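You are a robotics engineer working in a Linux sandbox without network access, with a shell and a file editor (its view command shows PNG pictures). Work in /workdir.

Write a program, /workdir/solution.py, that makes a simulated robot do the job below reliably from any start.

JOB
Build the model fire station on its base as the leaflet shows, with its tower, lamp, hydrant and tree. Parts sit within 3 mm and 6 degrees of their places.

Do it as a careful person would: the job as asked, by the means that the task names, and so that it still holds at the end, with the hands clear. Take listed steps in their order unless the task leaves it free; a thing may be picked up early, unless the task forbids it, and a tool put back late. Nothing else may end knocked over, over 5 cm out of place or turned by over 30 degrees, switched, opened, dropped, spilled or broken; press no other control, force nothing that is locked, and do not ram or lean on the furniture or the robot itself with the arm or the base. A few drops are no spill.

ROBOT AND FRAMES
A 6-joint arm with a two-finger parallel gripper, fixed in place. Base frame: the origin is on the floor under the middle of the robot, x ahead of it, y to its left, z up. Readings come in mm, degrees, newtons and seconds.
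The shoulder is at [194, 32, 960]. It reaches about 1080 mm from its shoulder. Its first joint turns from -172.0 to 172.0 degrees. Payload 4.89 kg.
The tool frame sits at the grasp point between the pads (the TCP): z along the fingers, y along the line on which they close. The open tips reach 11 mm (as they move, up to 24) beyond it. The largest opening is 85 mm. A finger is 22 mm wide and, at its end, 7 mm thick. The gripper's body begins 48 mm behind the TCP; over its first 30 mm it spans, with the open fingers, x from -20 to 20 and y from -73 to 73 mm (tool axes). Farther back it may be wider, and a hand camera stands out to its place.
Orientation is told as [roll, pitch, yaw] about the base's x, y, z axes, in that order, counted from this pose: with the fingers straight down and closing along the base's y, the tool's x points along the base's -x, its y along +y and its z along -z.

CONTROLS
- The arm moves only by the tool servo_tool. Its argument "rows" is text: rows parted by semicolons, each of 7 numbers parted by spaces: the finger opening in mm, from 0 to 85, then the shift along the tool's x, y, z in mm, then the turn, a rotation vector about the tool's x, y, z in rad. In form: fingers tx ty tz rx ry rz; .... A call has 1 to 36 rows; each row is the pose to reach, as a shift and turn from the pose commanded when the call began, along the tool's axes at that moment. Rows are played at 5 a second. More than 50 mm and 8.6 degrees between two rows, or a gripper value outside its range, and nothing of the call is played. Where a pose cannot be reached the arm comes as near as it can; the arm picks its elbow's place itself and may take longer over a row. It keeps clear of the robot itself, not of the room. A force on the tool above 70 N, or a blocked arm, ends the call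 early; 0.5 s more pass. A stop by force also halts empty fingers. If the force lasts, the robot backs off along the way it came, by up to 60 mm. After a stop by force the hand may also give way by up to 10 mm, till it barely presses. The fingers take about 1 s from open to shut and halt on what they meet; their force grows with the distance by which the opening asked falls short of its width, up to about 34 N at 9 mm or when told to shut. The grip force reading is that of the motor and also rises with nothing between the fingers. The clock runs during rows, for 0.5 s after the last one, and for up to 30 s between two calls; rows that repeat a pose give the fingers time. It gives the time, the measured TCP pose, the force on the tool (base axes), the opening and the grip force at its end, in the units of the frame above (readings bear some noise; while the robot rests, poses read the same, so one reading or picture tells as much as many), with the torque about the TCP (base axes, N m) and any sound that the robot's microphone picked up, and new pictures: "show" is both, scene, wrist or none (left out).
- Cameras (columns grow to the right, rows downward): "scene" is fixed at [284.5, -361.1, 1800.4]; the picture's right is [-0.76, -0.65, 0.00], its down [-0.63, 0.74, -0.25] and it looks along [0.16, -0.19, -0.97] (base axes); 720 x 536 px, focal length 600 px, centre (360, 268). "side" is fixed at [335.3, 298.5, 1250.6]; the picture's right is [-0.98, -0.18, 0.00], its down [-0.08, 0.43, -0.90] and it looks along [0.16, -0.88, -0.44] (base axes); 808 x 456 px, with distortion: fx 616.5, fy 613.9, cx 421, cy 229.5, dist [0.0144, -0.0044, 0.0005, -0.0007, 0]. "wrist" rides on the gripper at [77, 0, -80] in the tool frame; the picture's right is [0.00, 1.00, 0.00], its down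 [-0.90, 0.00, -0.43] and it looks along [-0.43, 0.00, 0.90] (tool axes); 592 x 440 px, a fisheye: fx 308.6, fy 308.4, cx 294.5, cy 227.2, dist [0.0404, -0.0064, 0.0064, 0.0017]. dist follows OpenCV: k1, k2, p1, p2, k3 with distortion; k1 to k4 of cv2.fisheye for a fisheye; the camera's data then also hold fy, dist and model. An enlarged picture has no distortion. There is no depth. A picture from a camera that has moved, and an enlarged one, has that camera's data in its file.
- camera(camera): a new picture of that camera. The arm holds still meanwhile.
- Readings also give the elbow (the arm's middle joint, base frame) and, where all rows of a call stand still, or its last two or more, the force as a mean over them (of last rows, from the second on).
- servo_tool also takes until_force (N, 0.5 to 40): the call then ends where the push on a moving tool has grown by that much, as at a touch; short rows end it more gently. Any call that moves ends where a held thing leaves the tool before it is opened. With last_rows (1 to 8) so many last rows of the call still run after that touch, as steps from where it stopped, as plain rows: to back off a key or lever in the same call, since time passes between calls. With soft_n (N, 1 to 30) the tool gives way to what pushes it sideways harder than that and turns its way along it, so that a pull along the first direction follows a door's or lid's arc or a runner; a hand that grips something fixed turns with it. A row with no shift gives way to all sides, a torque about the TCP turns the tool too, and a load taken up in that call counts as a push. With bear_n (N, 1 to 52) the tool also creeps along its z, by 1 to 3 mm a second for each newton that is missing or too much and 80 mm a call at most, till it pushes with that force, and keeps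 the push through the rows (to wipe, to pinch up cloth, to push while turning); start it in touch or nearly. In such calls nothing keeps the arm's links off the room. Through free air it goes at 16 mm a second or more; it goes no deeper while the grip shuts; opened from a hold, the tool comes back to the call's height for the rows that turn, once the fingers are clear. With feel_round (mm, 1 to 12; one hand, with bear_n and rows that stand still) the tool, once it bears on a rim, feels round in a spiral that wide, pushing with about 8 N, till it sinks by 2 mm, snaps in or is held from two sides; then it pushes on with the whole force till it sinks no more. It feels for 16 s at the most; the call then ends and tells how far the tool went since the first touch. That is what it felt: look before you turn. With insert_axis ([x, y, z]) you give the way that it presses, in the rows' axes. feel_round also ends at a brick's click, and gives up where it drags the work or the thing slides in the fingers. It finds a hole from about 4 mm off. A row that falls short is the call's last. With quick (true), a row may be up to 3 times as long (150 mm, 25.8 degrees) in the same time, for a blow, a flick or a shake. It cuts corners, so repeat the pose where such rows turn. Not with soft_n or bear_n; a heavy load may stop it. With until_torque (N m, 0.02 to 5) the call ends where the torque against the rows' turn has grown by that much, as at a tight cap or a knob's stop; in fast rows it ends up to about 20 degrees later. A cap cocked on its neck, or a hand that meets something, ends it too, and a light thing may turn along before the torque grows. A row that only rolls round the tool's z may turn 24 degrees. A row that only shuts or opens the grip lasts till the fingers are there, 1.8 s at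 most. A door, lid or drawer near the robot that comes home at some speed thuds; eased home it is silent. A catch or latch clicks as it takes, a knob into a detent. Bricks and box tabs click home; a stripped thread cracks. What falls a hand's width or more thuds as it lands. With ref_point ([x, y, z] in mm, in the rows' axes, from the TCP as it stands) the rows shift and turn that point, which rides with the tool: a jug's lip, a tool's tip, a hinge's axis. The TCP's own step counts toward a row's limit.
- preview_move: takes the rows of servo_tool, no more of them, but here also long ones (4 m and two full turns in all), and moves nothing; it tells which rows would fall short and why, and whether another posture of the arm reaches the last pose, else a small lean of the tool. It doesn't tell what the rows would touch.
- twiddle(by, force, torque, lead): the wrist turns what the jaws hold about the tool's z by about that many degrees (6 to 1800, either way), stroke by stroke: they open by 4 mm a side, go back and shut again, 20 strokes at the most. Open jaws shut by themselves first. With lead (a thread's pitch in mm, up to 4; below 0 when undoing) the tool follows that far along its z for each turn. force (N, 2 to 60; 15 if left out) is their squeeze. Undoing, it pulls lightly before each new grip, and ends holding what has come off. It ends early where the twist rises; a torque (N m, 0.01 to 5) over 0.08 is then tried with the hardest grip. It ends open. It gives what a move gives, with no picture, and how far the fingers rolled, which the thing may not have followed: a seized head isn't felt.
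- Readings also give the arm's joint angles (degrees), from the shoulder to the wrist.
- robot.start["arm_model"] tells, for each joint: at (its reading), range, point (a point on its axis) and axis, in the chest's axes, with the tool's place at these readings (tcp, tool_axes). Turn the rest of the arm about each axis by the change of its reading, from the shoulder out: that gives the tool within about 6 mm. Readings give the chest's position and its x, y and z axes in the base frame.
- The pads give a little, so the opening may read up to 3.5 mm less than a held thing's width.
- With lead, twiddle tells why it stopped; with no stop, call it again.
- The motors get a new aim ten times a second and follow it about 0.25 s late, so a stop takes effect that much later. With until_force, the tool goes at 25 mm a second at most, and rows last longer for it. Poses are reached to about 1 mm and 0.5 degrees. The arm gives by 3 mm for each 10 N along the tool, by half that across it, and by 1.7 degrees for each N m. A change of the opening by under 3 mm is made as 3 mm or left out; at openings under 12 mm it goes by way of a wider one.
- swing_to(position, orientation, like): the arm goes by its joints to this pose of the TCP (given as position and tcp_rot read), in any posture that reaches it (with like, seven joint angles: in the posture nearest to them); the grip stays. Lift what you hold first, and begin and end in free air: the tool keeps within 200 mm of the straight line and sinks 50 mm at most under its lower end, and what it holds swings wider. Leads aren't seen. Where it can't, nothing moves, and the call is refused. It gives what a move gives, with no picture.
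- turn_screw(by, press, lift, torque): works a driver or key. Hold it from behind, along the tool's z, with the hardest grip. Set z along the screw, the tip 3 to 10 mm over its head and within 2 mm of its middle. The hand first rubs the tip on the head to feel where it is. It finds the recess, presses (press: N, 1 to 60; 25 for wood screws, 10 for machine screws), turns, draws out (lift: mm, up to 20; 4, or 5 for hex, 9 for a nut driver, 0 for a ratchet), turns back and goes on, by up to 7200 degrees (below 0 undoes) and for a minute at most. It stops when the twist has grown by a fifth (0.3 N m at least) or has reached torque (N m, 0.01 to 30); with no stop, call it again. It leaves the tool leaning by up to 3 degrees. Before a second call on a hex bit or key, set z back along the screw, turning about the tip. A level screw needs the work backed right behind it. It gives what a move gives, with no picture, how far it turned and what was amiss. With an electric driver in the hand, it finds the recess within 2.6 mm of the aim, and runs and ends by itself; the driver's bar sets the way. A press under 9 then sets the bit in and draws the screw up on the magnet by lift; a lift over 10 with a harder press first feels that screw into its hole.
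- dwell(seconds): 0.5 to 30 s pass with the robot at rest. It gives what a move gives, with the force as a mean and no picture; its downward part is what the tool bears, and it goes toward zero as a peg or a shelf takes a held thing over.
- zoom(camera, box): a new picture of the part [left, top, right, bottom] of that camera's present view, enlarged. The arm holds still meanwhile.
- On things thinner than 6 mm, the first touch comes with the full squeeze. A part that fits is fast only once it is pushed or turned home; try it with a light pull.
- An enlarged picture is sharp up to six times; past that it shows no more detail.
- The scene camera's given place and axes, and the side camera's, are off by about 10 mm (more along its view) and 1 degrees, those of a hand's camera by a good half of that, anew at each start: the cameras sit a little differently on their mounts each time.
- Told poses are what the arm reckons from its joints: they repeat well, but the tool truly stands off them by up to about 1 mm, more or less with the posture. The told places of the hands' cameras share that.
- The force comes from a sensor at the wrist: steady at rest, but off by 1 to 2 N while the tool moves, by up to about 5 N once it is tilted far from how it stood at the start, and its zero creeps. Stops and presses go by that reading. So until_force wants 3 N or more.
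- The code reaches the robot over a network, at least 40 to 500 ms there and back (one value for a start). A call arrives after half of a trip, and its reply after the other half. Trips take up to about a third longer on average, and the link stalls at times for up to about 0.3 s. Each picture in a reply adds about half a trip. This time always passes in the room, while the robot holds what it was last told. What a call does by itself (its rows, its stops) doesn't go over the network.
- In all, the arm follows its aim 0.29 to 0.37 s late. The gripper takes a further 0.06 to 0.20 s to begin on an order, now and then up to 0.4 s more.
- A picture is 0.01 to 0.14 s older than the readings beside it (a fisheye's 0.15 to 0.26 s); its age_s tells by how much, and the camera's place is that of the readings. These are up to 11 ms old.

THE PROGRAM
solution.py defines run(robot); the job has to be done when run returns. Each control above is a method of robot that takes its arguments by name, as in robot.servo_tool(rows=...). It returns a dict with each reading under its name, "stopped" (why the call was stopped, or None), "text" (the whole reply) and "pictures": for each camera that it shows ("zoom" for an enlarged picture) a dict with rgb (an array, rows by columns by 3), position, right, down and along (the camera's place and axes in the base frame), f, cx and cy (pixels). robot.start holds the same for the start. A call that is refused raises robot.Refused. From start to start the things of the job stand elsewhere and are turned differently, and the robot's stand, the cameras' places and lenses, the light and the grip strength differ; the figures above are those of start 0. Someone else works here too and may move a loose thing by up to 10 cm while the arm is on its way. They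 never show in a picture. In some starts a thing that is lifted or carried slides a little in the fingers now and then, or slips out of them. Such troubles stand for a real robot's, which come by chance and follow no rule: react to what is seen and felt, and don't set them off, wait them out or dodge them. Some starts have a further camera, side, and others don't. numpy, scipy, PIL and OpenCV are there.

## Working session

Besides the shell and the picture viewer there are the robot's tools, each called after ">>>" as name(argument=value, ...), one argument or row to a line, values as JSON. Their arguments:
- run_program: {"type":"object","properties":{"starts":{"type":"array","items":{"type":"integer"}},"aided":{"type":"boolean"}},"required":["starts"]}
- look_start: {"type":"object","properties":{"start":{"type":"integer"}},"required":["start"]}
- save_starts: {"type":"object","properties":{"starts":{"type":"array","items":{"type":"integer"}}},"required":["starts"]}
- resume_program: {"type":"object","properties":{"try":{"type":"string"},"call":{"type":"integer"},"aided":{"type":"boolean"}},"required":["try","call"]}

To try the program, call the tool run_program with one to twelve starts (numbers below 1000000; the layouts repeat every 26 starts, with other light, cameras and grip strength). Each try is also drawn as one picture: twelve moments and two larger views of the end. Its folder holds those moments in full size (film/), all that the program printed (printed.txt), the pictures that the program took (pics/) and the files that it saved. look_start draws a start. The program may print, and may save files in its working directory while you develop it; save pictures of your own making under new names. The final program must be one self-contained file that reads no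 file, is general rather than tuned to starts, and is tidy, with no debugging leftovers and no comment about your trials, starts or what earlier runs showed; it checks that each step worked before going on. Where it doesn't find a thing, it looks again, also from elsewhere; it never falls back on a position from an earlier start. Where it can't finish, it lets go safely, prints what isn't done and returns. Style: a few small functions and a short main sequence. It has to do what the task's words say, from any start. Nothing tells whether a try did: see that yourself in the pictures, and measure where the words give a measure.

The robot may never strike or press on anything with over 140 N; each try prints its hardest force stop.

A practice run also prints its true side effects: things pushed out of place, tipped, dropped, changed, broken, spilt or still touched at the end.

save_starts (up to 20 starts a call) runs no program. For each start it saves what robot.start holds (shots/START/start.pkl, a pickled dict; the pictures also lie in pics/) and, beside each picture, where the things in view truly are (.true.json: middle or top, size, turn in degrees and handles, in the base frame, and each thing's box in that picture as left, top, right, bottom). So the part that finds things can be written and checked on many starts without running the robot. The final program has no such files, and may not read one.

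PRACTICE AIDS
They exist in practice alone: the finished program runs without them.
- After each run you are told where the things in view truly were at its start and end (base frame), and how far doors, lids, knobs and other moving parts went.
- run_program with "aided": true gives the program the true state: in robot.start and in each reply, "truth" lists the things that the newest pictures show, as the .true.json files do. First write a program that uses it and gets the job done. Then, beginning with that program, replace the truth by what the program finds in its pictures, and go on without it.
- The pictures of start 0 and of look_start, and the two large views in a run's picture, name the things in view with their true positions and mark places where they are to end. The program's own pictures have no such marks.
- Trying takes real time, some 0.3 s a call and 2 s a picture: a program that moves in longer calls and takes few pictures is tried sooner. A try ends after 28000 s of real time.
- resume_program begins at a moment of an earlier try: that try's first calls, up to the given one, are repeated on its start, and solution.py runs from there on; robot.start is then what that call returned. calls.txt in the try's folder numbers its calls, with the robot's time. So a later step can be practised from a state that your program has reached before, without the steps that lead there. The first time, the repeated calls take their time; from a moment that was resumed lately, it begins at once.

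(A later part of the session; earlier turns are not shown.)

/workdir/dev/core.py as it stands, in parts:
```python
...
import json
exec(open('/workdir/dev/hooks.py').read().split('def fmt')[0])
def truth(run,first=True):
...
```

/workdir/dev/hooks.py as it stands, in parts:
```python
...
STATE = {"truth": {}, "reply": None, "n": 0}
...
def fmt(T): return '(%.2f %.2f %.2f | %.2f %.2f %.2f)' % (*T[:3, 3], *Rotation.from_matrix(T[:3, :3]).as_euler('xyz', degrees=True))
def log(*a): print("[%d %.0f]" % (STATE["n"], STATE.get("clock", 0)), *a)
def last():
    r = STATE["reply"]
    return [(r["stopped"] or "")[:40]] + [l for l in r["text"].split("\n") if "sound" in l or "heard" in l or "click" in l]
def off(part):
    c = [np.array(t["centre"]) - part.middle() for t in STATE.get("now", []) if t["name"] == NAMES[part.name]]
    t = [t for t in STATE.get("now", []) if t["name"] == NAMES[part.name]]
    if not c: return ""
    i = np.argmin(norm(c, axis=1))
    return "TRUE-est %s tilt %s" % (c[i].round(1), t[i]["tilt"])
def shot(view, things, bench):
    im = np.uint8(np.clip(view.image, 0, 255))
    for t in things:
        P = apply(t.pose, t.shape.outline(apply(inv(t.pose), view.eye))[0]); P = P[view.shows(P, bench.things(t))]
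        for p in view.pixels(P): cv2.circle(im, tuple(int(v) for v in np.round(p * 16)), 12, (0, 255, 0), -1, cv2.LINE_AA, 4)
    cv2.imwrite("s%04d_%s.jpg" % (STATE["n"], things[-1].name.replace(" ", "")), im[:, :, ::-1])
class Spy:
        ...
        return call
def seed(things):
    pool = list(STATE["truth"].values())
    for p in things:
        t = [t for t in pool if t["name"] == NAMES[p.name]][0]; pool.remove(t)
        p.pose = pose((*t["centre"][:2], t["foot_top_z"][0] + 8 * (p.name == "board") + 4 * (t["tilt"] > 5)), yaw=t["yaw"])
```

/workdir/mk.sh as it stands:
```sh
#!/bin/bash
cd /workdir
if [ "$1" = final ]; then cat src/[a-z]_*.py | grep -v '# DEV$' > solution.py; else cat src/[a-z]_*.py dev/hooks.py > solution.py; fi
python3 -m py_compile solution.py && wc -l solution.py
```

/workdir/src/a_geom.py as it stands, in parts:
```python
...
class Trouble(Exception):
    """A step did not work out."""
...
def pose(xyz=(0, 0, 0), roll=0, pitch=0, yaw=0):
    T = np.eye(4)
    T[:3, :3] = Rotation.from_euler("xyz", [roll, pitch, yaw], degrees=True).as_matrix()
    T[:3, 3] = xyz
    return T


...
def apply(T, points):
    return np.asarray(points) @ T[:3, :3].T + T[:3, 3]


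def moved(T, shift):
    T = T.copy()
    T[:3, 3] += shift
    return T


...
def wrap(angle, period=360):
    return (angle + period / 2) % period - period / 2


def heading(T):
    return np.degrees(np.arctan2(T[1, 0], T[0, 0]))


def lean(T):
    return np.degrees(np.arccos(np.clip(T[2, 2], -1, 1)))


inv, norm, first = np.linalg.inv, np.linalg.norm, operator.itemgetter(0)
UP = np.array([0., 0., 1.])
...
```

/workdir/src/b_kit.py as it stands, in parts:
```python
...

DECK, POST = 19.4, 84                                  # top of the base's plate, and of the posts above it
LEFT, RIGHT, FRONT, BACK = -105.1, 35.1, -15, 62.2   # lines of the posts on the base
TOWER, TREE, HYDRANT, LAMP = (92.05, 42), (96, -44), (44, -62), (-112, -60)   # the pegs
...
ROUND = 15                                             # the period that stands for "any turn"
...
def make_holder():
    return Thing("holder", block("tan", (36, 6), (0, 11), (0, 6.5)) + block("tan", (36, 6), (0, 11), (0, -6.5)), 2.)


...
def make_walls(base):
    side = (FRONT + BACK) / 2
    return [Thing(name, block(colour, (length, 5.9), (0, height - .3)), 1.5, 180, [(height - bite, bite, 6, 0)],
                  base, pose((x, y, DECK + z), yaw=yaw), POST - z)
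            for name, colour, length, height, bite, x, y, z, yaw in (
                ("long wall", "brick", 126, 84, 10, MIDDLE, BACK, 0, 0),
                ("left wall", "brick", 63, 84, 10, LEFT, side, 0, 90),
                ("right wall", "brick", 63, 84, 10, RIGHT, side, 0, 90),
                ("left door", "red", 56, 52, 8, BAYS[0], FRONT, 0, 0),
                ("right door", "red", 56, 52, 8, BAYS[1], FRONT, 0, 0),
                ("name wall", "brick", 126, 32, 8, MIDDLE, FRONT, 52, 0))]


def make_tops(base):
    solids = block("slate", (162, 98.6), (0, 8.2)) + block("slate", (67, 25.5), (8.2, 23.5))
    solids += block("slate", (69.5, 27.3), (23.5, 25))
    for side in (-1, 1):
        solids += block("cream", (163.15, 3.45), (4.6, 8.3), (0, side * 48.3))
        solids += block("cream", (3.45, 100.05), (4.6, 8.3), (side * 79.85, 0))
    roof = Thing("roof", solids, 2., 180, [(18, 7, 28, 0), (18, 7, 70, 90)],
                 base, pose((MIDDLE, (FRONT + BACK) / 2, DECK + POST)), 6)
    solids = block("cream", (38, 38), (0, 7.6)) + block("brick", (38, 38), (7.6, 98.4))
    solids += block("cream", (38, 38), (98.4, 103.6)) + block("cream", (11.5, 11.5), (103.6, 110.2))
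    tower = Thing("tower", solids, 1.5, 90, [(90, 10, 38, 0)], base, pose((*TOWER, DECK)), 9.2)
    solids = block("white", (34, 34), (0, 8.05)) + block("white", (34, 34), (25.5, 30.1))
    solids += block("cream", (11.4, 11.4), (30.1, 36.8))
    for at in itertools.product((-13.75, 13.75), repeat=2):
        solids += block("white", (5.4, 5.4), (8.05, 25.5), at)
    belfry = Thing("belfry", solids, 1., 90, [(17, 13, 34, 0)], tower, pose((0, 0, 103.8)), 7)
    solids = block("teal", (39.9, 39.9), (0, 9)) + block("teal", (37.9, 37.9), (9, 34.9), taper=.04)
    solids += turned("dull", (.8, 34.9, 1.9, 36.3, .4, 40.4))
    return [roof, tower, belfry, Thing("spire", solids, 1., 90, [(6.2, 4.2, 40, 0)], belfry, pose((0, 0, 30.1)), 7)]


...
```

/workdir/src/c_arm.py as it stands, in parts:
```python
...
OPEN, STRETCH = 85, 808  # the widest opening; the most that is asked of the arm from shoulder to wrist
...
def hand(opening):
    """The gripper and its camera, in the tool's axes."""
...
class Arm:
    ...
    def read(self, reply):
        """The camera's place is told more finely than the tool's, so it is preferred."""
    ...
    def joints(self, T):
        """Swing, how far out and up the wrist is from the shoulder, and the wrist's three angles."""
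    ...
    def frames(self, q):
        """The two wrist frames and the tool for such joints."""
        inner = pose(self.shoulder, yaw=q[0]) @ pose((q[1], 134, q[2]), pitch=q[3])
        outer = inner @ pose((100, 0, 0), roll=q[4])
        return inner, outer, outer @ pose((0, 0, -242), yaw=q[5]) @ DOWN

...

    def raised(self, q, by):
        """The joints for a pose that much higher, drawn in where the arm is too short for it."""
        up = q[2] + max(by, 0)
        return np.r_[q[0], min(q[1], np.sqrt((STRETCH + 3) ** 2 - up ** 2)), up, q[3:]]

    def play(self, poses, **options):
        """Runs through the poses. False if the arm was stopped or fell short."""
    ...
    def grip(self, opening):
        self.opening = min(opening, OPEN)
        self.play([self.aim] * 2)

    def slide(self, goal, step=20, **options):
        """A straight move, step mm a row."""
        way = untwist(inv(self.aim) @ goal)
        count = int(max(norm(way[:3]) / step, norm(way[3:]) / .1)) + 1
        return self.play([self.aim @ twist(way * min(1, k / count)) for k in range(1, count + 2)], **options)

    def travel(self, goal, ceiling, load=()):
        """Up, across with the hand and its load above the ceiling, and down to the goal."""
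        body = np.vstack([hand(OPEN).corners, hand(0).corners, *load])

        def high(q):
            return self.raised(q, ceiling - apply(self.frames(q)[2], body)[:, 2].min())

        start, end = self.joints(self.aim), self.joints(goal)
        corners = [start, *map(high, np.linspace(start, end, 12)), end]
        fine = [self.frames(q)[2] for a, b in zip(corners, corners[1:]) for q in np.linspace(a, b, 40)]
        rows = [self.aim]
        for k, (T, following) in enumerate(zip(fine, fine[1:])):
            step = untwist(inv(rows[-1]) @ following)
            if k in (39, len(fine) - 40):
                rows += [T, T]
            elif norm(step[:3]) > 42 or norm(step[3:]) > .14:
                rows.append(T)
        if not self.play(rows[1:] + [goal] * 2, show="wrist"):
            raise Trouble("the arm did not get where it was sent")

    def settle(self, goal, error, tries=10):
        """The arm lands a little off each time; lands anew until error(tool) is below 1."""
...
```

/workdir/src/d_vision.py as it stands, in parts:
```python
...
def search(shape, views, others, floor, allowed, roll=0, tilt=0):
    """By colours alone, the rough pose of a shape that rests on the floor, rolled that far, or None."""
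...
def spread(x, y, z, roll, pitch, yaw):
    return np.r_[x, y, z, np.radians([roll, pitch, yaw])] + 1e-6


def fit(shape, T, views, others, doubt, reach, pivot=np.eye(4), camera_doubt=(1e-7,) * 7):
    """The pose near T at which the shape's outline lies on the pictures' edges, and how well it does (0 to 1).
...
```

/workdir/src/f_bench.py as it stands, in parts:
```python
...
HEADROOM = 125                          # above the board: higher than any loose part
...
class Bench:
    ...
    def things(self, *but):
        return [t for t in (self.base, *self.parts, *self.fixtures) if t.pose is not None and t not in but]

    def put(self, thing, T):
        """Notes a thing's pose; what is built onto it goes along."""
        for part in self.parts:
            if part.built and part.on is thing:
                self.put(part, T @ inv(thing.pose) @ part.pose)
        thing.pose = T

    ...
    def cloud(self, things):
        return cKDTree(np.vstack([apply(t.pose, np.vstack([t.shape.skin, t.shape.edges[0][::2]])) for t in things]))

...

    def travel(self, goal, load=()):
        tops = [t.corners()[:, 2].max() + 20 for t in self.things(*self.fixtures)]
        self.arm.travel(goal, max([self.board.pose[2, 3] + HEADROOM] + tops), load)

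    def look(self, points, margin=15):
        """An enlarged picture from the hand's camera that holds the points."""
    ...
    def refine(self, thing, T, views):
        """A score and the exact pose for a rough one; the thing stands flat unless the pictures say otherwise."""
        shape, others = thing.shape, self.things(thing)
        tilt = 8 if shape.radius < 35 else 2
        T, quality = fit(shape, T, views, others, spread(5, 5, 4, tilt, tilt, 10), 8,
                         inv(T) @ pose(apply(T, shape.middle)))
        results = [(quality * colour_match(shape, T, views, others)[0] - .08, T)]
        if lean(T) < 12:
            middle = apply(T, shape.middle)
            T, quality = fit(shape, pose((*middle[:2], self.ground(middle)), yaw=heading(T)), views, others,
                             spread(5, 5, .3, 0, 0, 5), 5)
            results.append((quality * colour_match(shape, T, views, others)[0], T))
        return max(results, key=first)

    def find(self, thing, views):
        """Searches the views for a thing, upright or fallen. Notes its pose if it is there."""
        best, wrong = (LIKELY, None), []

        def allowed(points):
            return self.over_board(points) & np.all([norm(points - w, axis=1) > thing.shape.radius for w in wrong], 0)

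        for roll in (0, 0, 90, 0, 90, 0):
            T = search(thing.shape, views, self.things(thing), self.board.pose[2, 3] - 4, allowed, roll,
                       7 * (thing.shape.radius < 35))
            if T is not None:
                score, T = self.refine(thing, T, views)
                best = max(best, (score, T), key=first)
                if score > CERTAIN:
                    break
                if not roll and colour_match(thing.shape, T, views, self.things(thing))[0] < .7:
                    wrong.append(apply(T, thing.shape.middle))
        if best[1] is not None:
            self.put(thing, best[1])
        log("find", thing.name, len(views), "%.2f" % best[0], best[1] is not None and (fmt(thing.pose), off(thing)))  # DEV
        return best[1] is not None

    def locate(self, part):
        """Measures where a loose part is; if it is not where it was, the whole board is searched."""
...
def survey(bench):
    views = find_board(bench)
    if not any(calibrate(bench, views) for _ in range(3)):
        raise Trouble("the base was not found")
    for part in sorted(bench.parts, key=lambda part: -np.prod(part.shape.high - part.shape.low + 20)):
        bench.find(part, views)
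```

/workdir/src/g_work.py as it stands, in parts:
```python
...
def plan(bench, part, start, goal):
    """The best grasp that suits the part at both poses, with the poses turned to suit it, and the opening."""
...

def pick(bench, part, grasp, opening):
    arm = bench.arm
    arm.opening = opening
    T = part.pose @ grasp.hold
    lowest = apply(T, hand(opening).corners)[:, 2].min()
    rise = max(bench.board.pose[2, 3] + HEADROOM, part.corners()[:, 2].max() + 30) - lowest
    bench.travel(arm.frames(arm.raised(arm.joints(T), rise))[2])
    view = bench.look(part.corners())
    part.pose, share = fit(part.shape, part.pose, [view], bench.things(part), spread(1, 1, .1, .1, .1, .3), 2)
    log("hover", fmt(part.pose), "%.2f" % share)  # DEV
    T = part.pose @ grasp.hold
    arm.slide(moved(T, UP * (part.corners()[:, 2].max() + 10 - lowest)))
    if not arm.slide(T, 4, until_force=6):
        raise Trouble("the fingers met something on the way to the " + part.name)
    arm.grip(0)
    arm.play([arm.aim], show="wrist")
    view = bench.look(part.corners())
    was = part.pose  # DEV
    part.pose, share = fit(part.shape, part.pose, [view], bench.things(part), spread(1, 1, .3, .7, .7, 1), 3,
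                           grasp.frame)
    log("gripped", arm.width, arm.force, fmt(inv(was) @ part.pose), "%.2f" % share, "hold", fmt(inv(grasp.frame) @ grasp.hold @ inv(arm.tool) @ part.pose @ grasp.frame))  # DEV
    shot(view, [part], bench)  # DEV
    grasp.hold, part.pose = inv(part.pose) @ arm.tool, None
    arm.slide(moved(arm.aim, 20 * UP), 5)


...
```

```bash
cd /workdir; cut -c1-170 runs/016_start1/printed.txt | sed -n '1,32p'; echo ...; cut -c1-190 runs/016_start1/printed.txt | sed -n '/find roof 2/,/find hydrant 2/p'
```

```text
[8 14] rough board (492.70 -490.69 749.03 | 0.00 0.00 -91.27)
[8 14] board (491.50 -497.66 749.03 | 0.00 -0.00 -90.17) 0.5091493892252535
[8 14] board (491.50 -497.66 749.03 | 0.00 -0.00 -90.17) 0.5088986279852648
[18 37] calibrated (-1.87 3.23 -0.15 | 0.04 0.42 -0.27) 1.0020001399614993 base (547.11 -496.53 747.79 | 0.05 0.02 -89.96) 0.81
[18 37] find roof 4 0.77 ('(644.26 -821.28 747.60 | -0.00 0.00 -61.86)', 'TRUE-est [-0.3 -0.7  0.9] tilt 0')
[18 37] find tower 4 0.81 ('(328.34 -529.46 747.62 | 0.00 0.00 94.28)', 'TRUE-est [-0.3 -0.5  0.3] tilt 0')
[18 37] find long wall 4 0.80 ('(618.85 -251.23 747.55 | 0.00 -0.00 -89.97)', 'TRUE-est [ 0.1 -0.8  0.6] tilt 0')
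[18 37] find tree 4 0.80 ('(364.21 -642.42 747.73 | 0.00 0.00 0.46)', 'TRUE-est [-0.2 -0.6  0.5] tilt 0')
[18 37] find left wall 4 0.87 ('(544.06 -296.53 747.77 | -0.00 -0.00 90.07)', 'TRUE-est [-0.1 -0.5  0.4] tilt 0')
[18 37] find right wall 4 0.92 ('(544.00 -196.53 747.77 | -0.00 -0.00 90.12)', 'TRUE-est [-0.  -0.5  0.4] tilt 0')
[18 37] find spire 4 0.67 ('(454.28 -687.02 747.51 | 0.00 -0.00 -131.54)', 'TRUE-est [-0.3 -1.  -2.7] tilt 0')
[18 37] find name wall 4 0.69 ('(394.40 -431.29 747.76 | 0.00 -0.00 90.07)', 'TRUE-est [-0.4 -0.7  0.4] tilt 0')
[18 37] find belfry 4 0.62 ('(342.29 -824.54 747.59 | 0.00 -0.00 157.28)', 'TRUE-est [-0.3 -0.5  1. ] tilt 0')
[18 37] find left door 4 0.95 ('(467.15 -296.50 747.79 | -0.00 -0.00 90.14)', 'TRUE-est [-0.1 -0.5  0.4] tilt 0')
[18 37] find right door 4 0.97 ('(467.07 -196.78 747.77 | -0.00 -0.00 90.16)', 'TRUE-est [-0.1 -0.2  0.4] tilt 0')
[18 37] find lamp 4 0.74 ('(363.97 -276.59 747.76 | 0.00 -0.00 149.28)', 'TRUE-est [ 0.  -0.4 -0.2] tilt 0')
[18 37] find hydrant 4 0.66 ('(306.25 -595.45 739.63 | 0.00 -0.00 100.35)', 'TRUE-est [-0.3 -0.5  0.9] tilt 0')
[22 61] find long wall 2 0.80 ('(619.10 -251.82 747.05 | -0.00 0.00 -89.94)', 'TRUE-est [-0.1 -0.2  1.1] tilt 0')
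[22 61] plan long wall cost 0.2 ('(-0.00 0.00 87.95 | 180.00 0.00 180.00)', 30)
[24 68] hover (618.98 -251.69 747.05 | -0.01 -0.00 -89.95) 0.92
[29 76] gripped 6.0 [0.  0.7 0.9] (0.20 -0.22 0.01 | -0.06 -0.06 0.03) 0.97 hold (0.53 -0.23 0.13 | -0.28 -0.27 -0.01)
[32 81] loose 6.0 (-0.14 0.03 0.00 | 0.05 0.33 -0.07) 0.98 TRUE-est [-0.  -0.2  1.2] tilt 0
[32 81] tight (0.09 0.07 0.00 | 0.07 0.06 -0.05) 0.97
[33 81] support (0.11 -0.10 -0.05 | -0.00 0.01 -0.02) 0.89
[34 84]   settled (-0.27 0.21 88.18 | 0.17 -0.28 0.11) [ 0.1 -0.4 -0.6]
[35 87]   lower 80.5 True (0.01 0.10 79.51 | 0.11 -0.31 0.09) [-0.6 -0.5 -0.7] ['']
[36 91]   lower 4 True (0.28 -0.01 4.32 | 0.12 -0.32 0.11) [-0.4 -0.6 -0.3] ['']
[37 94]   lower -5 False (0.20 -0.04 -0.15 | 0.09 -0.12 0.08) [-0.2 -0.3  1. ] ['stopped in row 12: the force on the tool']
[43 104] find left wall 2 0.89 ('(543.91 -296.64 747.72 | -0.00 0.00 -89.68)', 'TRUE-est [ 0.1 -0.4  0.4] tilt 0')
[43 104] plan left wall cost 0.2 ('(-0.00 0.00 87.95 | 180.00 0.00 180.00)', 30)
[45 109] hover (543.95 -296.58 747.72 | 0.04 0.00 -89.85) 0.97
[50 116] gripped 6.0 [-0.1  0.2  0.7] (-0.24 0.16 0.01 | 0.02 -0.06 0.63) 0.87 hold (-0.30 0.09 -0.26 | 0.08 -0.14 0.66)
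...
[154 333] find roof 2 0.71 ('(644.15 -821.60 747.44 | 0.00 0.00 -61.84)', 'TRUE-est [-0.2 -0.4  1.1] tilt 0')
[154 333] plan roof cost 4.9 ('(-9.68 0.00 34.77 | 180.00 30.00 180.00)', 52)
[156 339] hover (644.16 -821.91 747.50 | -0.01 0.03 -61.86) 0.90
[161 347] gripped 28.1 [-0.2  0.4  1.1] (-0.03 -0.28 0.40 | 0.05 0.03 -0.03) 0.73 hold (0.21 -0.18 1.12 | -0.03 -0.12 -0.01)
[164 354] loose 28.1 (0.12 -0.02 -0.02 | -0.05 0.05 -0.02) 0.80 TRUE-est [ 0.4 -0.1  0.4] tilt 0
[164 354] tight (0.11 -0.02 -0.00 | -0.03 0.04 -0.02) 0.81
[165 354] support (-0.15 -0.27 0.02 | -0.00 0.00 -0.01) 0.89
[166 356]   settled (0.05 -0.06 7.98 | 0.07 -0.04 -0.03) [-0.2  0.2 -1.1]
[167 359]   lower 2.5 True (0.23 -0.02 2.84 | 0.06 -0.01 -0.01) [ 0.   0.1 -0.5] ['']
[168 361]   lower -5 False (-0.12 -0.30 0.82 | -0.03 -0.05 0.01) [ 0.2 -0.3  0.9] ['stopped in row 7: the force on the tool ']
[169 363]   lower -5 False (0.13 -0.08 0.68 | 0.08 -0.28 0.01) [ 0.6 -0.2  0.1] ['stopped in row 9: the force on the tool ']
[170 366]   lower -5 True (0.24 -0.09 0.65 | 0.13 -0.56 -0.02) [-1.3  0.5 10.7] ['']
[176 379] find tower 2 0.89 ('(328.19 -529.50 747.45 | 0.00 0.00 -85.82)', 'TRUE-est [-0.2 -0.5  0.4] tilt 0')
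[176 379] plan tower cost 0.1 ('(-0.00 0.00 102.38 | 180.00 0.00 180.00)', 62)
[178 385] hover (328.08 -529.36 747.47 | 0.04 0.08 -85.82) 0.98
[183 392] gripped 38.0 [ 0.4 -0.1 -0.3] (0.04 -0.08 0.16 | 0.18 0.03 -0.06) 0.95 hold (0.10 -0.23 0.40 | 0.12 -0.15 -0.18)
[186 399] loose 38.0 (-0.08 -0.17 0.23 | -0.05 -0.02 0.06) 0.92 TRUE-est [ 0.6 -0.6  0.5] tilt 0
[186 399] tight (-0.04 -0.15 0.01 | -0.03 0.03 0.06) 0.92
[187 399] support (-0.08 0.17 0.04 | -0.00 -0.00 0.31) 0.87
[192 408]   settled (-0.21 0.14 11.55 | -0.10 0.12 0.06) [ 0.8  0.2 -1.5]
[193 411]   lower 5.699999999999999 True (-0.02 0.19 5.89 | -0.10 0.10 0.03) [ 0.4 -0.4 -0.9] ['']
[194 414]   lower -5 False (0.08 -0.18 0.59 | -0.06 0.10 0.04) [ 1.1 -0.1  0.3] ['stopped in row 12: the force on the tool']
[195 416]   lower -5 False (0.10 -0.10 0.60 | -0.04 0.09 0.04) [1.  0.  0.4] ['stopped in row 8: the force on the tool ']
[196 419]   lower -5 True (0.22 -0.09 0.55 | -0.01 0.05 0.06) [ 0.   2.3 11.5] ['']
[202 433] find belfry 2 0.72 ('(342.20 -824.65 748.16 | 0.00 0.00 -112.38)', 'TRUE-est [-0.2 -0.4  0.4] tilt 0')
[202 433] plan belfry cost 0.1 ('(-0.00 0.00 26.83 | 180.00 0.00 180.00)', 58)
[204 438] hover (342.21 -824.54 748.12 | -0.00 0.01 -112.42) 0.96
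[209 447] gripped 34.0 [ 0.5  0.3 -0.2] (0.06 -0.24 -0.01 | 0.02 0.17 -0.03) 0.88 hold (0.07 -0.20 0.63 | -0.02 0.23 0.09)
[212 454] loose 34.0 (-0.17 -0.01 -0.18 | -0.02 1.13 -0.03) 0.84 TRUE-est [-0.2 -0.1  0.4] tilt 0
[212 454] tight (0.02 -0.00 -0.00 | -0.03 0.07 0.05) 0.84
[213 454] support (0.35 0.28 0.05 | -0.00 0.01 0.11) 0.87
[214 456]   settled (0.04 -0.03 9.96 | 0.20 0.16 -0.06) [0.6 0.3 0. ]
[215 458]   lower 3.5 True (0.11 0.16 3.73 | 0.19 0.18 -0.04) [ 0.8  0.6 -0.3] ['']
[216 461]   lower -5 False (0.22 -0.09 1.34 | 0.18 0.17 -0.07) [0.5 0.2 0.2] ['stopped in row 8: the force on the tool ']
[217 464]   lower -5 False (0.25 -0.20 1.36 | 0.17 0.16 -0.07) [0.6 0.3 0.1] ['stopped in row 9: the force on the tool ']
[218 466]   lower -5 True (0.21 0.11 1.23 | 0.06 0.18 -0.05) [ 0.3  1.4 10.8] ['']
[224 478] find spire 2 0.87 ('(454.25 -687.54 747.79 | 0.00 -0.00 -41.64)', 'TRUE-est [-0.2 -0.5 -3. ] tilt 0')
[224 478] plan spire cost 0.1 ('(-0.00 0.00 24.13 | 180.00 0.00 180.00)', 64)
[226 484] hover (454.23 -687.78 747.80 | -0.00 0.00 -41.69) 0.96
[231 493] gripped 40.0 [ 0.3  0.7 -0.1] (-0.07 -0.06 0.38 | 0.00 -0.05 0.00) 0.93 hold (0.11 -0.11 1.22 | 0.09 -0.16 -0.08)
[234 500] loose 40.0 (-0.13 -0.10 0.15 | -0.01 -0.07 0.00) 0.87 TRUE-est [ 0.6 -0.1 -3. ] tilt 0
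[234 500] tight (-0.05 -0.10 0.03 | -0.01 -0.02 0.02) 0.88
[235 500] support (0.94 -0.02 0.03 | 0.00 0.00 -0.06) 0.94
[238 505]   settled (0.13 0.05 10.11 | -0.23 0.24 -0.08) [ 1.2  0.4 -0.2]
[239 508]   lower 3.5 True (0.43 -0.19 3.71 | -0.25 0.24 -0.08) [ 0.8  0.7 -0.4] ['']
[240 510]   lower -5 False (0.10 0.26 1.96 | -0.22 0.20 -0.08) [0.9 0.5 0.5] ['stopped in row 7: the force on the tool ']
[241 513]   lower -5 False (-0.09 0.35 1.96 | -0.23 0.20 -0.08) [0.9 0.5 0.8] ['stopped in row 9: the force on the tool ']
[242 516]   lower -5 True (-0.30 0.27 1.87 | -0.15 0.04 -0.09) [ 0.   1.8 13.5] ['']
[248 528] find tree 2 0.74 ('(364.54 -642.58 748.00 | -0.00 -0.00 82.69)', 'TRUE-est [-0.5 -0.4  0.3] tilt 0')
[248 528] plan tree cost 0.2 ('(-0.00 0.00 51.73 | 180.00 0.00 180.00)', 59)
[250 534] hover (364.03 -642.51 748.00 | 0.01 0.01 -82.31) 0.81
[255 542] gripped 34.8 [1.  0.7 0.3] (0.32 -0.13 -0.03 | -0.16 -0.18 -0.02) 0.77 hold (0.03 -0.00 0.74 | -0.19 -0.02 0.09)
[258 549] loose 34.8 (0.18 -0.05 -0.31 | -0.01 0.13 -0.00) 0.77 TRUE-est [-0.5 -0.4  0.6] tilt 1
[258 549] tight (0.03 -0.04 -0.00 | -0.02 -0.02 -0.00) 0.76
[259 549] support (-0.14 0.32 0.06 | 0.00 -0.00 -0.24) 0.98
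[260 552]   settled (0.08 -0.28 10.56 | -0.09 0.10 -0.13) [ 0.8  0.2 -0.4]
[261 554]   lower 4.5 True (0.11 -0.18 4.87 | -0.11 0.09 -0.14) [0.7 0.2 0. ] ['']
[262 557]   lower -5 False (0.24 0.15 0.86 | -0.10 0.09 -0.12) [0.7 0.1 0.2] ['stopped in row 10: the force on the tool']
[263 560]   lower -5 False (0.20 0.20 0.78 | -0.11 0.08 -0.12) [0.7 0.  0.4] ['stopped in row 8: the force on the tool ']
[264 562]   lower -5 True (0.07 0.05 0.75 | -0.23 -0.05 -0.13) [-0.3  3.3 12.7] ['']
[270 576] find hydrant 2 0.96 ('(306.36 -595.36 739.92 | -0.00 0.00 -112.73)', 'TRUE-est [-0.4 -0.6  0.6] tilt 0')
```

View /workdir/runs/016_start1/film.png

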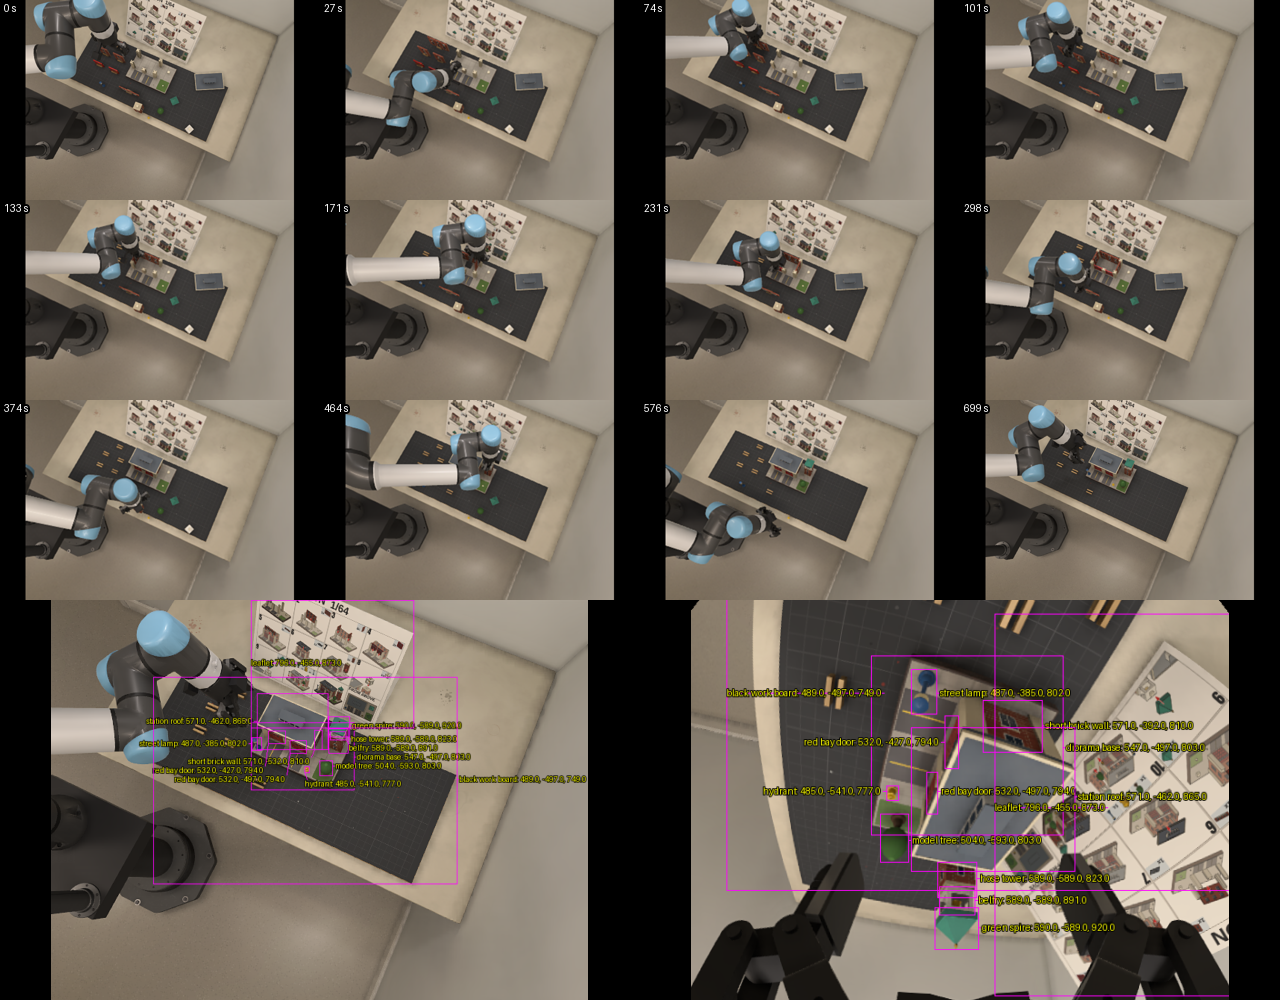

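```bash
cd /workdir; python3 - <<'EOF'
s=open('src/g_work.py').read()
a=s.index('def pick(')
s=s[:a]+'''def free_spots(bench, part):
    """Upright poses on the board with much room round them."""
    grid = np.array(list(itertools.product(range(-390, 391, 30), range(-120, 121, 30), [0])))
    points = apply(bench.board.pose, grid)
    room = bench.cloud(bench.things(part)).query(points + 30 * UP)[0].clip(0, 110)
    merit = room - abs(norm((points - bench.arm.shoulder)[:, :2], axis=1) - 650) / 6
    return [pose(grid[k]) for k in np.argsort(-merit)[:20:4] if room[k] > part.shape.radius]


def measure_hold(bench, part, grasp):
    """Looks at the part in the fingers, where it may have slid or swung between the pads."""
    arm = bench.arm
    if abs(arm.width - grasp.width) > 4.5:
        raise Trouble("it is not held as it should be")
    part.pose = arm.tool @ inv(grasp.hold)
    views = [bench.look(part.corners())]
    firm, quality = fit(part.shape, part.pose, views, [], spread(.3, .3, .1, .2, .2, .3), 1, grasp.frame)
    slid, better = fit(part.shape, part.pose, views, [], spread(4, .3, 4, .3, 6, .3), 12, grasp.frame)
    log("hold", arm.width, "firm", fmt(inv(part.pose) @ firm), "%.2f slid" % quality, fmt(inv(part.pose) @ slid), "%.2f" % better, off(part))  # DEV
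    part.pose = slid if better > quality + .06 else firm
    shot(views[0], [part], bench)  # DEV
    grasp.hold = inv(part.pose) @ arm.tool


def measure(bench, thing, doubt):
    """Corrects a thing's pose by one more picture, from where the hand is."""
    view = bench.look(thing.corners())
    T, quality = fit(thing.shape, thing.pose, [view], bench.things(thing), doubt, 3)
    log("measure", thing.name, fmt(inv(thing.pose) @ T), "%.2f" % quality, off(thing))  # DEV
    shot(view, [thing], bench)  # DEV
    if quality < .5:
        raise Trouble(f"the {thing.name} is not where it was")
    bench.put(thing, T)


def pick(bench, part, grasp, opening):
    arm = bench.arm
    arm.opening, T = opening, part.pose @ grasp.hold
    bench.approach(moved(T, UP * (part.corners()[:, 2].max() + 12 - apply(T, hand(opening).corners)[:, 2].min())))
    measure(bench, part, spread(1, 1, .1, .1, .1, .3))
    arm.slide(moved(part.pose @ grasp.hold, UP * (arm.aim - T)[2, 3]))
    if not arm.slide(part.pose @ grasp.hold, 4, until_force=6):
        raise Trouble("the fingers met something on the way down")
    arm.grip(0)
    log("gripped", arm.width, arm.force)  # DEV
    if abs(arm.width - grasp.width) > 4:
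        arm.grip(opening)
        raise Trouble("the fingers did not close on it")
    measure(bench, part, spread(1, 1, .3, .5, .5, 1))
    grasp.hold = inv(part.pose) @ arm.tool
    arm.slide(moved(arm.aim, 20 * UP), 5)


def place(bench, part, grasp, support, seat, depth):
    """Lines the held part up over its seat on the support, eases it down that deep and lets go."""
    arm, foot = bench.arm, part.shape.corners[apply(seat, part.shape.corners)[:, 2] < seat[2, 3] + .1]

    def error(tool):
        return norm((apply(tool @ inv(grasp.hold), foot) - apply(support.pose @ seat, foot))[:, :2], axis=1).max() / .35

    def height():
        return (arm.tool @ inv(grasp.hold) - support.pose @ seat)[2, 3]

    def above(by):
        return moved(support.pose @ seat @ grasp.hold, by * UP)

    def lower(to, step, force):
        arm.slide(moved(arm.aim, (to - height()) * UP), step, until_force=force, show="wrist")
        log("  lower", to, fmt(inv(support.pose @ seat) @ arm.tool @ inv(grasp.hold)), arm.force, arm.width, last())  # DEV
        return height()

    part.pose = None
    bench.approach(above(depth + 18), [apply(inv(grasp.hold), part.shape.corners)])
    for _ in range(4):
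        measure_hold(bench, part, grasp)
        if support is not bench.board:
            measure(bench, support, spread(1, 1, .1, .02, .02, .3))
        arm.slide(above(depth + 6))
        arm.settle(above(depth + 3), error)
        log("  settled", fmt(inv(support.pose @ seat) @ arm.tool @ inv(grasp.hold)), arm.force)  # DEV
        if depth > 10 and lower(depth - 3.5, 1, 3.5) < depth - 2:
            lower(4, 5, 10)
        if height() < 14 and lower(-6, .9, 5) < 2.5 and arm.width > 3:
            arm.grip(grasp.loose)
            part.pose = support.pose @ seat
            arm.slide(moved(arm.aim, 40 * UP), 8, show="wrist")
            return
        arm.slide(moved(arm.aim, (depth + 14 - height()) * UP), 6, show="wrist")
    raise Trouble("it does not go down onto its place")


def carry(bench, part):
    """Takes a part to its place or, if no one grasp does for that, stands it on a free spot."""
    stands = free_spots(bench, part)
    if part in bench.walls and lean(part.pose) < 5:
        stands.insert(0, inv(bench.board.pose) @ part.pose)
        bench.fixtures.append(make_holder())
        bench.fixtures[-1].pose = part.pose
    for support, seat, depth in [(part.on, part.seat, part.depth)] + [(bench.board, seat, 6) for seat in stands]:
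        chosen = plan(bench, part, part.pose, support.pose @ seat)
        if chosen:
            break
    else:
        raise Trouble("there is no way to grasp it")
    grasp, part.pose, goal, opening = chosen
    home = inv(bench.board.pose) @ part.pose
    pick(bench, part, grasp, opening)
    try:
        place(bench, part, grasp, support, inv(support.pose) @ goal, depth)
    except Trouble:
        part.pose = None
        if bench.arm.width > 3:
            place(bench, part, grasp, bench.board, home, 11)
        raise


def in_place(part):
    """Whether a part sits well within the tolerances of its place."""
    offset = inv(part.on.pose @ part.seat) @ part.pose
    return (norm(apply(offset, part.shape.middle) - part.shape.middle) < 2.2 and lean(offset) < 4
            and (part.period == ROUND or abs(wrap(heading(offset), part.period)) < 4))


def build(bench, part):
    """Tries until a picture shows the part in its place."""
    for attempt in range(6):
        try:
            if attempt:
                bench.locate(bench.base)
            bench.locate(part)
            if not in_place(part):
                carry(bench, part)
                measure(bench, part, spread(1, 1, .5, .5, .5, 2))
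        except Trouble as trouble:
            print(f"{part.name}: {trouble}")
            log("TROUBLE", last(), STATE["reply"]["text"][:200])  # DEV
        bench.withdraw()
        part.built = part.pose is not None and in_place(part)
        if part.built:
            return
    raise Trouble(f"the {part.name} could not be put in")
'''
open('src/g_work.py','w').write(s)

s=open('src/f_bench.py').read()
s=s.replace('''    def travel(self, goal, load=()):
        tops = [t.corners()[:, 2].max() + 20 for t in self.things(*self.fixtures)]
        self.arm.travel(goal, max([self.board.pose[2, 3] + HEADROOM] + tops), load)
''','''    def ceiling(self):
        tops = [t.corners()[:, 2].max() + 25 for t in self.things(*self.fixtures)]
        return max([self.board.pose[2, 3] + HEADROOM] + tops)

    def travel(self, goal, load=()):
        self.arm.travel(goal, self.ceiling(), load)

    def approach(self, goal, load=()):
        """Travels to above the goal, then goes down feeling for anything in the way."""
        high = self.arm.frames(self.arm.raised(self.arm.joints(goal), self.ceiling(), load))[2]
        self.travel(high, load)
        if norm((high - goal)[:3, 3]) > 1 and not self.arm.slide(goal, until_force=8, show="wrist"):
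            raise Trouble("something was in the way")

    def withdraw(self):
        """Lets go, and rises clear of everything."""
        arm = self.arm
        if not arm.opening:
            arm.grip(max(arm.width + 10, 16))
        arm.slide(arm.frames(arm.raised(arm.joints(arm.aim), self.ceiling()))[2], 30)
        arm.opening = OPEN
''')
s=s.replace('''        for roll in (0, 0, 90, 0, 90, 0):
            T = search(thing.shape, views, self.things(thing), self.board.pose[2, 3] - 4, allowed, roll,
                       7 * (thing.shape.radius < 35))
''','''        for roll in (None, 0, 90, 0, 0, 90, 0):
            T = thing.pose if roll is None else search(thing.shape, views, self.things(thing), self.board.pose[2, 3] - 4,
                                                       allowed, roll, 7 * (thing.shape.radius < 37.5))
''').replace("tilt = 8 if shape.radius < 35 else 2","tilt = 8 if shape.radius < 37.5 else 2").replace("if not roll and colour","if roll == 0 and colour")
open('src/f_bench.py','w').write(s)

s=open('src/c_arm.py').read()
s=s.replace('''    def raised(self, q, by):
        """The joints for a pose that much higher, drawn in where the arm is too short for it."""
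        up = q[2] + max(by, 0)
''','''    def raised(self, q, ceiling, load=()):
        """The joints that lift hand and load above the ceiling, drawn in where the arm is too short for that."""
        body = np.vstack([hand(OPEN).corners, hand(0).corners, *load])
        up = q[2] + max(0, ceiling - apply(self.frames(q)[2], body)[:, 2].min())
''').replace('''        body = np.vstack([hand(OPEN).corners, hand(0).corners, *load])

        def high(q):
            return self.raised(q, ceiling - apply(self.frames(q)[2], body)[:, 2].min())

        start, end = self.joints(self.aim), self.joints(goal)
        corners = [start, *map(high, np.linspace(start, end, 12)), end]
''','''        start, end = self.joints(self.aim), self.joints(goal)
        corners = [start, *(self.raised(q, ceiling, load) for q in np.linspace(start, end, 12)), end]
''').replace('''        self.play([self.aim] * 2)
''','''        self.play([self.aim] * 2, show="none" if opening else "wrist")
''')
open('src/c_arm.py','w').write(s)

s=open('src/b_kit.py').read()
s=s.replace("pose((x, y, DECK + z), yaw=yaw)","pose((x, y, SEAT + z), yaw=yaw)").replace("(FRONT + BACK) / 2, DECK + POST)), 6)","(FRONT + BACK) / 2, SEAT + POST)), 6)")
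for n in "TOWER TREE HYDRANT LAMP".split(): s=s.replace(f"pose((*{n}, DECK))",f"pose((*{n}, SEAT))")
s=s.replace("DECK, POST = 19.4, 84                                  # top of the base's plate, and of the posts above it","DECK, SEAT, POST = 19.4, 20, 84                        # the base's plate, where parts rest on it, the posts above it")
s=s.replace("pose((0, 0, 103.8))","pose((0, 0, 104.2))").replace("pose((0, 0, 30.1))","pose((0, 0, 30.5))")
open('src/b_kit.py','w').write(s)
EOF
cat > src/y_main.py <<'EOF'


def run(robot):
    robot = Spy(robot)  # DEV
    bench = Bench(robot)
    try:
        survey(bench)
        for part in bench.parts:
            build(bench, part)
    except (Trouble, robot.Refused) as trouble:
        print("Stopped:", trouble)
    print("Not done:", ", ".join(part.name for part in bench.parts if not part.built) or "nothing")
EOF
python3 - <<'EOF'
s=open('/workdir/dev/hooks.py').read()
s=s.replace('''def log(*a): print("[%d %.0f]" % (STATE["n"], STATE.get("clock", 0)), *a)''','''def log(*a):
    with open("log.txt", "a") as f: print("[%d %.0f]" % (STATE["n"], STATE.get("clock", 0)), *a, file=f)''')
s=s[:s.index('def seed')]
open('/workdir/dev/hooks.py','w').write(s)
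s=open('/workdir/src/g_work.py').read()
s=s.replace('log("TROUBLE", last(),','log("TROUBLE", part.name, trouble, last(),')
open('/workdir/src/g_work.py','w').write(s)
EOF
./mk.sh
```

```text
1083 solution.py
```

>>> run_program(
  starts=[0,2,3,16],
  aided=true,
)

```text
start 0: the program ran to its end; ended at 994 s after 362 calls; force stops 0; side effects: none; picture: runs/017_start0/film.png
truly, at the start (base frame, mm): diorama base middle [594.0, -489.0, 803.0], turned -89.0 degrees; long brick wall middle [662.0, -243.0, 790.0], turned -89.0 degrees; short brick wall middle [588.0, -289.0, 790.0], turned -89.0 degrees; short brick wall middle [586.0, -189.0, 790.0], turned -89.0 degrees; red bay door middle [511.0, -290.0, 774.0], turned -89.0 degrees; red bay door middle [509.0, -190.0, 774.0], turned -89.0 degrees; name wall middle [440.0, -426.0, 764.0], turned -89.0 degrees; station roof middle [636.0, -822.0, 761.0], turned 70.0 degrees; hose tower middle [403.0, -732.0, 803.0], turned -106.0 degrees; belfry middle [444.0, -856.0, 767.0], turned -34.0 degrees; green spire middle [355.0, -599.0, 763.0], turned -113.0 degrees; street lamp middle [367.0, -315.0, 782.0], turned 110.0 degrees; hydrant middle [370.0, -513.0, 757.0], turned -37.0 degrees; model tree middle [528.0, -830.0, 783.0], turned -94.0 degrees; black work board middle [536.0, -490.0, 749.0], turned -89.0 degrees
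truly, at the end (base frame, mm): diorama base middle [594.0, -489.0, 803.0], turned -89.0 degrees; long brick wall middle [656.0, -453.0, 810.0], turned -89.0 degrees; short brick wall middle [616.0, -384.0, 810.0], turned -179.0 degrees; short brick wall middle [618.0, -524.0, 810.0], turned -179.0 degrees; red bay door middle [578.0, -419.0, 794.0], turned -89.0 degrees; red bay door middle [579.0, -489.0, 794.0], turned 91.0 degrees; name wall middle [579.0, -454.0, 836.0], turned 91.0 degrees; station roof middle [617.0, -453.0, 865.0], turned 91.0 degrees; hose tower middle [637.0, -580.0, 823.0], turned -89.0 degrees; belfry middle [637.0, -580.0, 891.0], turned -89.0 degrees; green spire middle [637.0, -580.0, 920.0], turned -89.0 degrees; street lamp middle [532.0, -377.0, 802.0], turned 141.0 degrees; hydrant middle [533.0, -533.0, 777.0], turned -36.0 degrees; model tree middle [552.0, -585.0, 803.0], turned -11.0 degrees; black work board middle [536.0, -490.0, 749.0], turned -89.0 degrees; leaflet middle [864.0, -509.0, 873.0], turned -84.0 degrees
Not done: nothing

start 2: the program ran to its end; ended at 830 s after 333 calls; force stops 0; side effects: station tower broken; picture: runs/017_start2/film.png
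truly, at the start (base frame, mm): diorama base middle [546.0, -476.0, 803.0], turned -89.0 degrees; long brick wall middle [614.0, -230.0, 790.0], turned -89.0 degrees; short brick wall middle [539.0, -276.0, 790.0], turned -89.0 degrees; short brick wall middle [538.0, -176.0, 790.0], turned -89.0 degrees; red bay door middle [462.0, -278.0, 774.0], turned -89.0 degrees; red bay door middle [461.0, -178.0, 774.0], turned -89.0 degrees; name wall middle [392.0, -414.0, 764.0], turned -89.0 degrees; station roof middle [590.0, -776.0, 761.0], turned -177.0 degrees; hose tower middle [465.0, -842.0, 803.0], turned -43.0 degrees; belfry middle [326.0, -732.0, 767.0], turned 168.0 degrees; green spire middle [437.0, -649.0, 765.0], turned 19.0 degrees; street lamp middle [346.0, -329.0, 782.0], turned -142.0 degrees; hydrant middle [337.0, -658.0, 757.0], turned -33.0 degrees; model tree middle [361.0, -607.0, 783.0], turned 30.0 degrees
truly, at the end (base frame, mm): diorama base middle [546.0, -476.0, 803.0], turned -89.0 degrees; long brick wall middle [607.0, -441.0, 810.0], turned -89.0 degrees; short brick wall middle [567.0, -371.0, 810.0], turned -179.0 degrees; short brick wall middle [569.0, -511.0, 810.0], turned -179.0 degrees; red bay door middle [530.0, -407.0, 794.0], turned -89.0 degrees; red bay door middle [531.0, -477.0, 794.0], turned 92.0 degrees; name wall middle [530.0, -442.0, 836.0], turned -89.0 degrees; station roof middle [568.0, -441.0, 865.0], turned -89.0 degrees; hose tower middle [-8200.0, 497.0, -59945.0], turned -43.0 degrees; belfry middle [326.0, -732.0, 767.0], turned 168.0 degrees; green spire middle [437.0, -649.0, 765.0], turned 19.0 degrees; street lamp middle [346.0, -329.0, 782.0], turned -142.0 degrees; hydrant middle [337.0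, -658.0, 757.0], turned -33.0 degrees; model tree middle [361.0, -607.0, 783.0], turned 30.0 degrees; black work board middle [488.0, -477.0, 749.0], turned -89.0 degrees
tower: the fingers did not close on it
tower: it was not found
tower: it was not found
tower: the fingers did not close on it
tower: the fingers did not close on it
tower: the fingers did not close on it
Stopped: the tower could not be put in
Not done: tower, belfry, spire, tree, hydrant, lamp

start 3: the program ran to its end; ended at 848 s after 360 calls; force stops 0; side effects: none; picture: runs/017_start3/film.png
truly, at the start (base frame, mm): diorama base middle [547.0, -547.0, 803.0], turned -90.0 degrees; long brick wall middle [619.0, -302.0, 790.0], turned -90.0 degrees; short brick wall middle [544.0, -347.0, 790.0], turned -90.0 degrees; short brick wall middle [544.0, -247.0, 790.0], turned -90.0 degrees; red bay door middle [467.0, -347.0, 774.0], turned -90.0 degrees; red bay door middle [467.0, -247.0, 774.0], turned -90.0 degrees; name wall middle [394.0, -482.0, 764.0], turned -90.0 degrees; station roof middle [593.0, -865.0, 761.0], turned 107.0 degrees; hose tower middle [431.0, -920.0, 803.0], turned -8.0 degrees; belfry middle [327.0, -758.0, 767.0], turned -94.0 degrees; green spire middle [408.0, -656.0, 765.0], turned -32.0 degrees; street lamp middle [400.0, -357.0, 782.0], turned 17.0 degrees; hydrant middle [308.0, -612.0, 749.0], turned -153.0 degrees; model tree middle [354.0, -404.0, 783.0], turned -8.0 degrees
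truly, at the end (base frame, mm): diorama base middle [547.0, -547.0, 803.0], turned -90.0 degrees; long brick wall middle [610.0, -512.0, 810.0], turned -90.0 degrees; short brick wall middle [571.0, -442.0, 810.0], turned -180.0 degrees; short brick wall middle [571.0, -582.0, 810.0], turned 180.0 degrees; red bay door middle [532.0, -477.0, 794.0], turned -90.0 degrees; red bay door middle [532.0, -547.0, 794.0], turned 90.0 degrees; name wall middle [532.0, -512.0, 836.0], turned -90.0 degrees; station roof middle [571.0, -512.0, 865.0], turned -90.0 degrees; hose tower middle [589.0, -639.0, 823.0], turned 90.0 degrees; belfry middle [589.0, -639.0, 891.0], turned -90.0 degrees; green spire middle [589.0, -639.0, 920.0], turned -90.0 degrees; street lamp middle [487.0, -435.0, 802.0], turned 43.0 degrees; hydrant middle [485.0, -591.0, 777.0], turned -126.0 degrees; model tree middle [504.0, -643.0, 803.0], turned -62.0 degrees; black work board middle [489.0, -547.0, 749.0], turned -90.0 degrees; leaflet middle [818.0, -607.0, 873.0], turned -78.0 degrees
hydrant: the hydrant is not where it was
Not done: nothing

start 16: the program ran to its end; ended at 904 s after 396 calls; force stops 0; side effects: none; picture: runs/017_start16/film.png
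truly, at the start (base frame, mm): diorama base middle [656.0, -356.0, 803.0], turned 77.0 degrees; long brick wall middle [719.0, -102.0, 790.0], turned -90.0 degrees; short brick wall middle [644.0, -147.0, 790.0], turned -90.0 degrees; short brick wall middle [644.0, -47.0, 790.0], turned -90.0 degrees; red bay door middle [567.0, -147.0, 774.0], turned -90.0 degrees; red bay door middle [567.0, -47.0, 774.0], turned -90.0 degrees; name wall middle [494.0, -282.0, 764.0], turned -90.0 degrees; station roof middle [734.0, -675.0, 761.0], turned 5.0 degrees; hose tower middle [498.0, -712.0, 803.0], turned 111.0 degrees; belfry middle [561.0, -597.0, 767.0], turned -179.0 degrees; green spire middle [409.0, -490.0, 763.0], turned 33.0 degrees; street lamp middle [470.0, -186.0, 782.0], turned 125.0 degrees; hydrant middle [409.0, -293.0, 746.0], turned 90.0 degrees; model tree middle [402.0, -610.0, 775.0], turned -98.0 degrees; black work board middle [589.0, -347.0, 749.0], turned -90.0 degrees
truly, at the end (base frame, mm): diorama base middle [656.0, -356.0, 803.0], turned 77.0 degrees; long brick wall middle [588.0, -376.0, 810.0], turned 77.0 degrees; short brick wall middle [610.0, -453.0, 810.0], turned -13.0 degrees; short brick wall middle [642.0, -317.0, 810.0], turned -13.0 degrees; red bay door middle [655.0, -428.0, 794.0], turned -103.0 degrees; red bay door middle [671.0, -359.0, 794.0], turned -103.0 degrees; name wall middle [663.0, -393.0, 836.0], turned 76.0 degrees; station roof middle [626.0, -384.0, 865.0], turned 77.0 degrees; hose tower middle [636.0, -257.0, 823.0], turned 167.0 degrees; belfry middle [636.0, -257.0, 891.0], turned -103.0 degrees; green spire middle [636.0, -257.0, 920.0], turned 77.0 degrees; street lamp middle [470.0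, -186.0, 782.0], turned 125.0 degrees; hydrant middle [409.0, -293.0, 746.0], turned 90.0 degrees; model tree middle [721.0, -273.0, 803.0], turned 13.0 degrees; black work board middle [589.0, -347.0, 749.0], turned -90.0 degrees
hydrant: there is no way to grasp it
hydrant: there is no way to grasp it
hydrant: there is no way to grasp it
hydrant: there is no way to grasp it
hydrant: there is no way to grasp it
hydrant: there is no way to grasp it
Stopped: the hydrant could not be put in
Not done: hydrant, lamp
```

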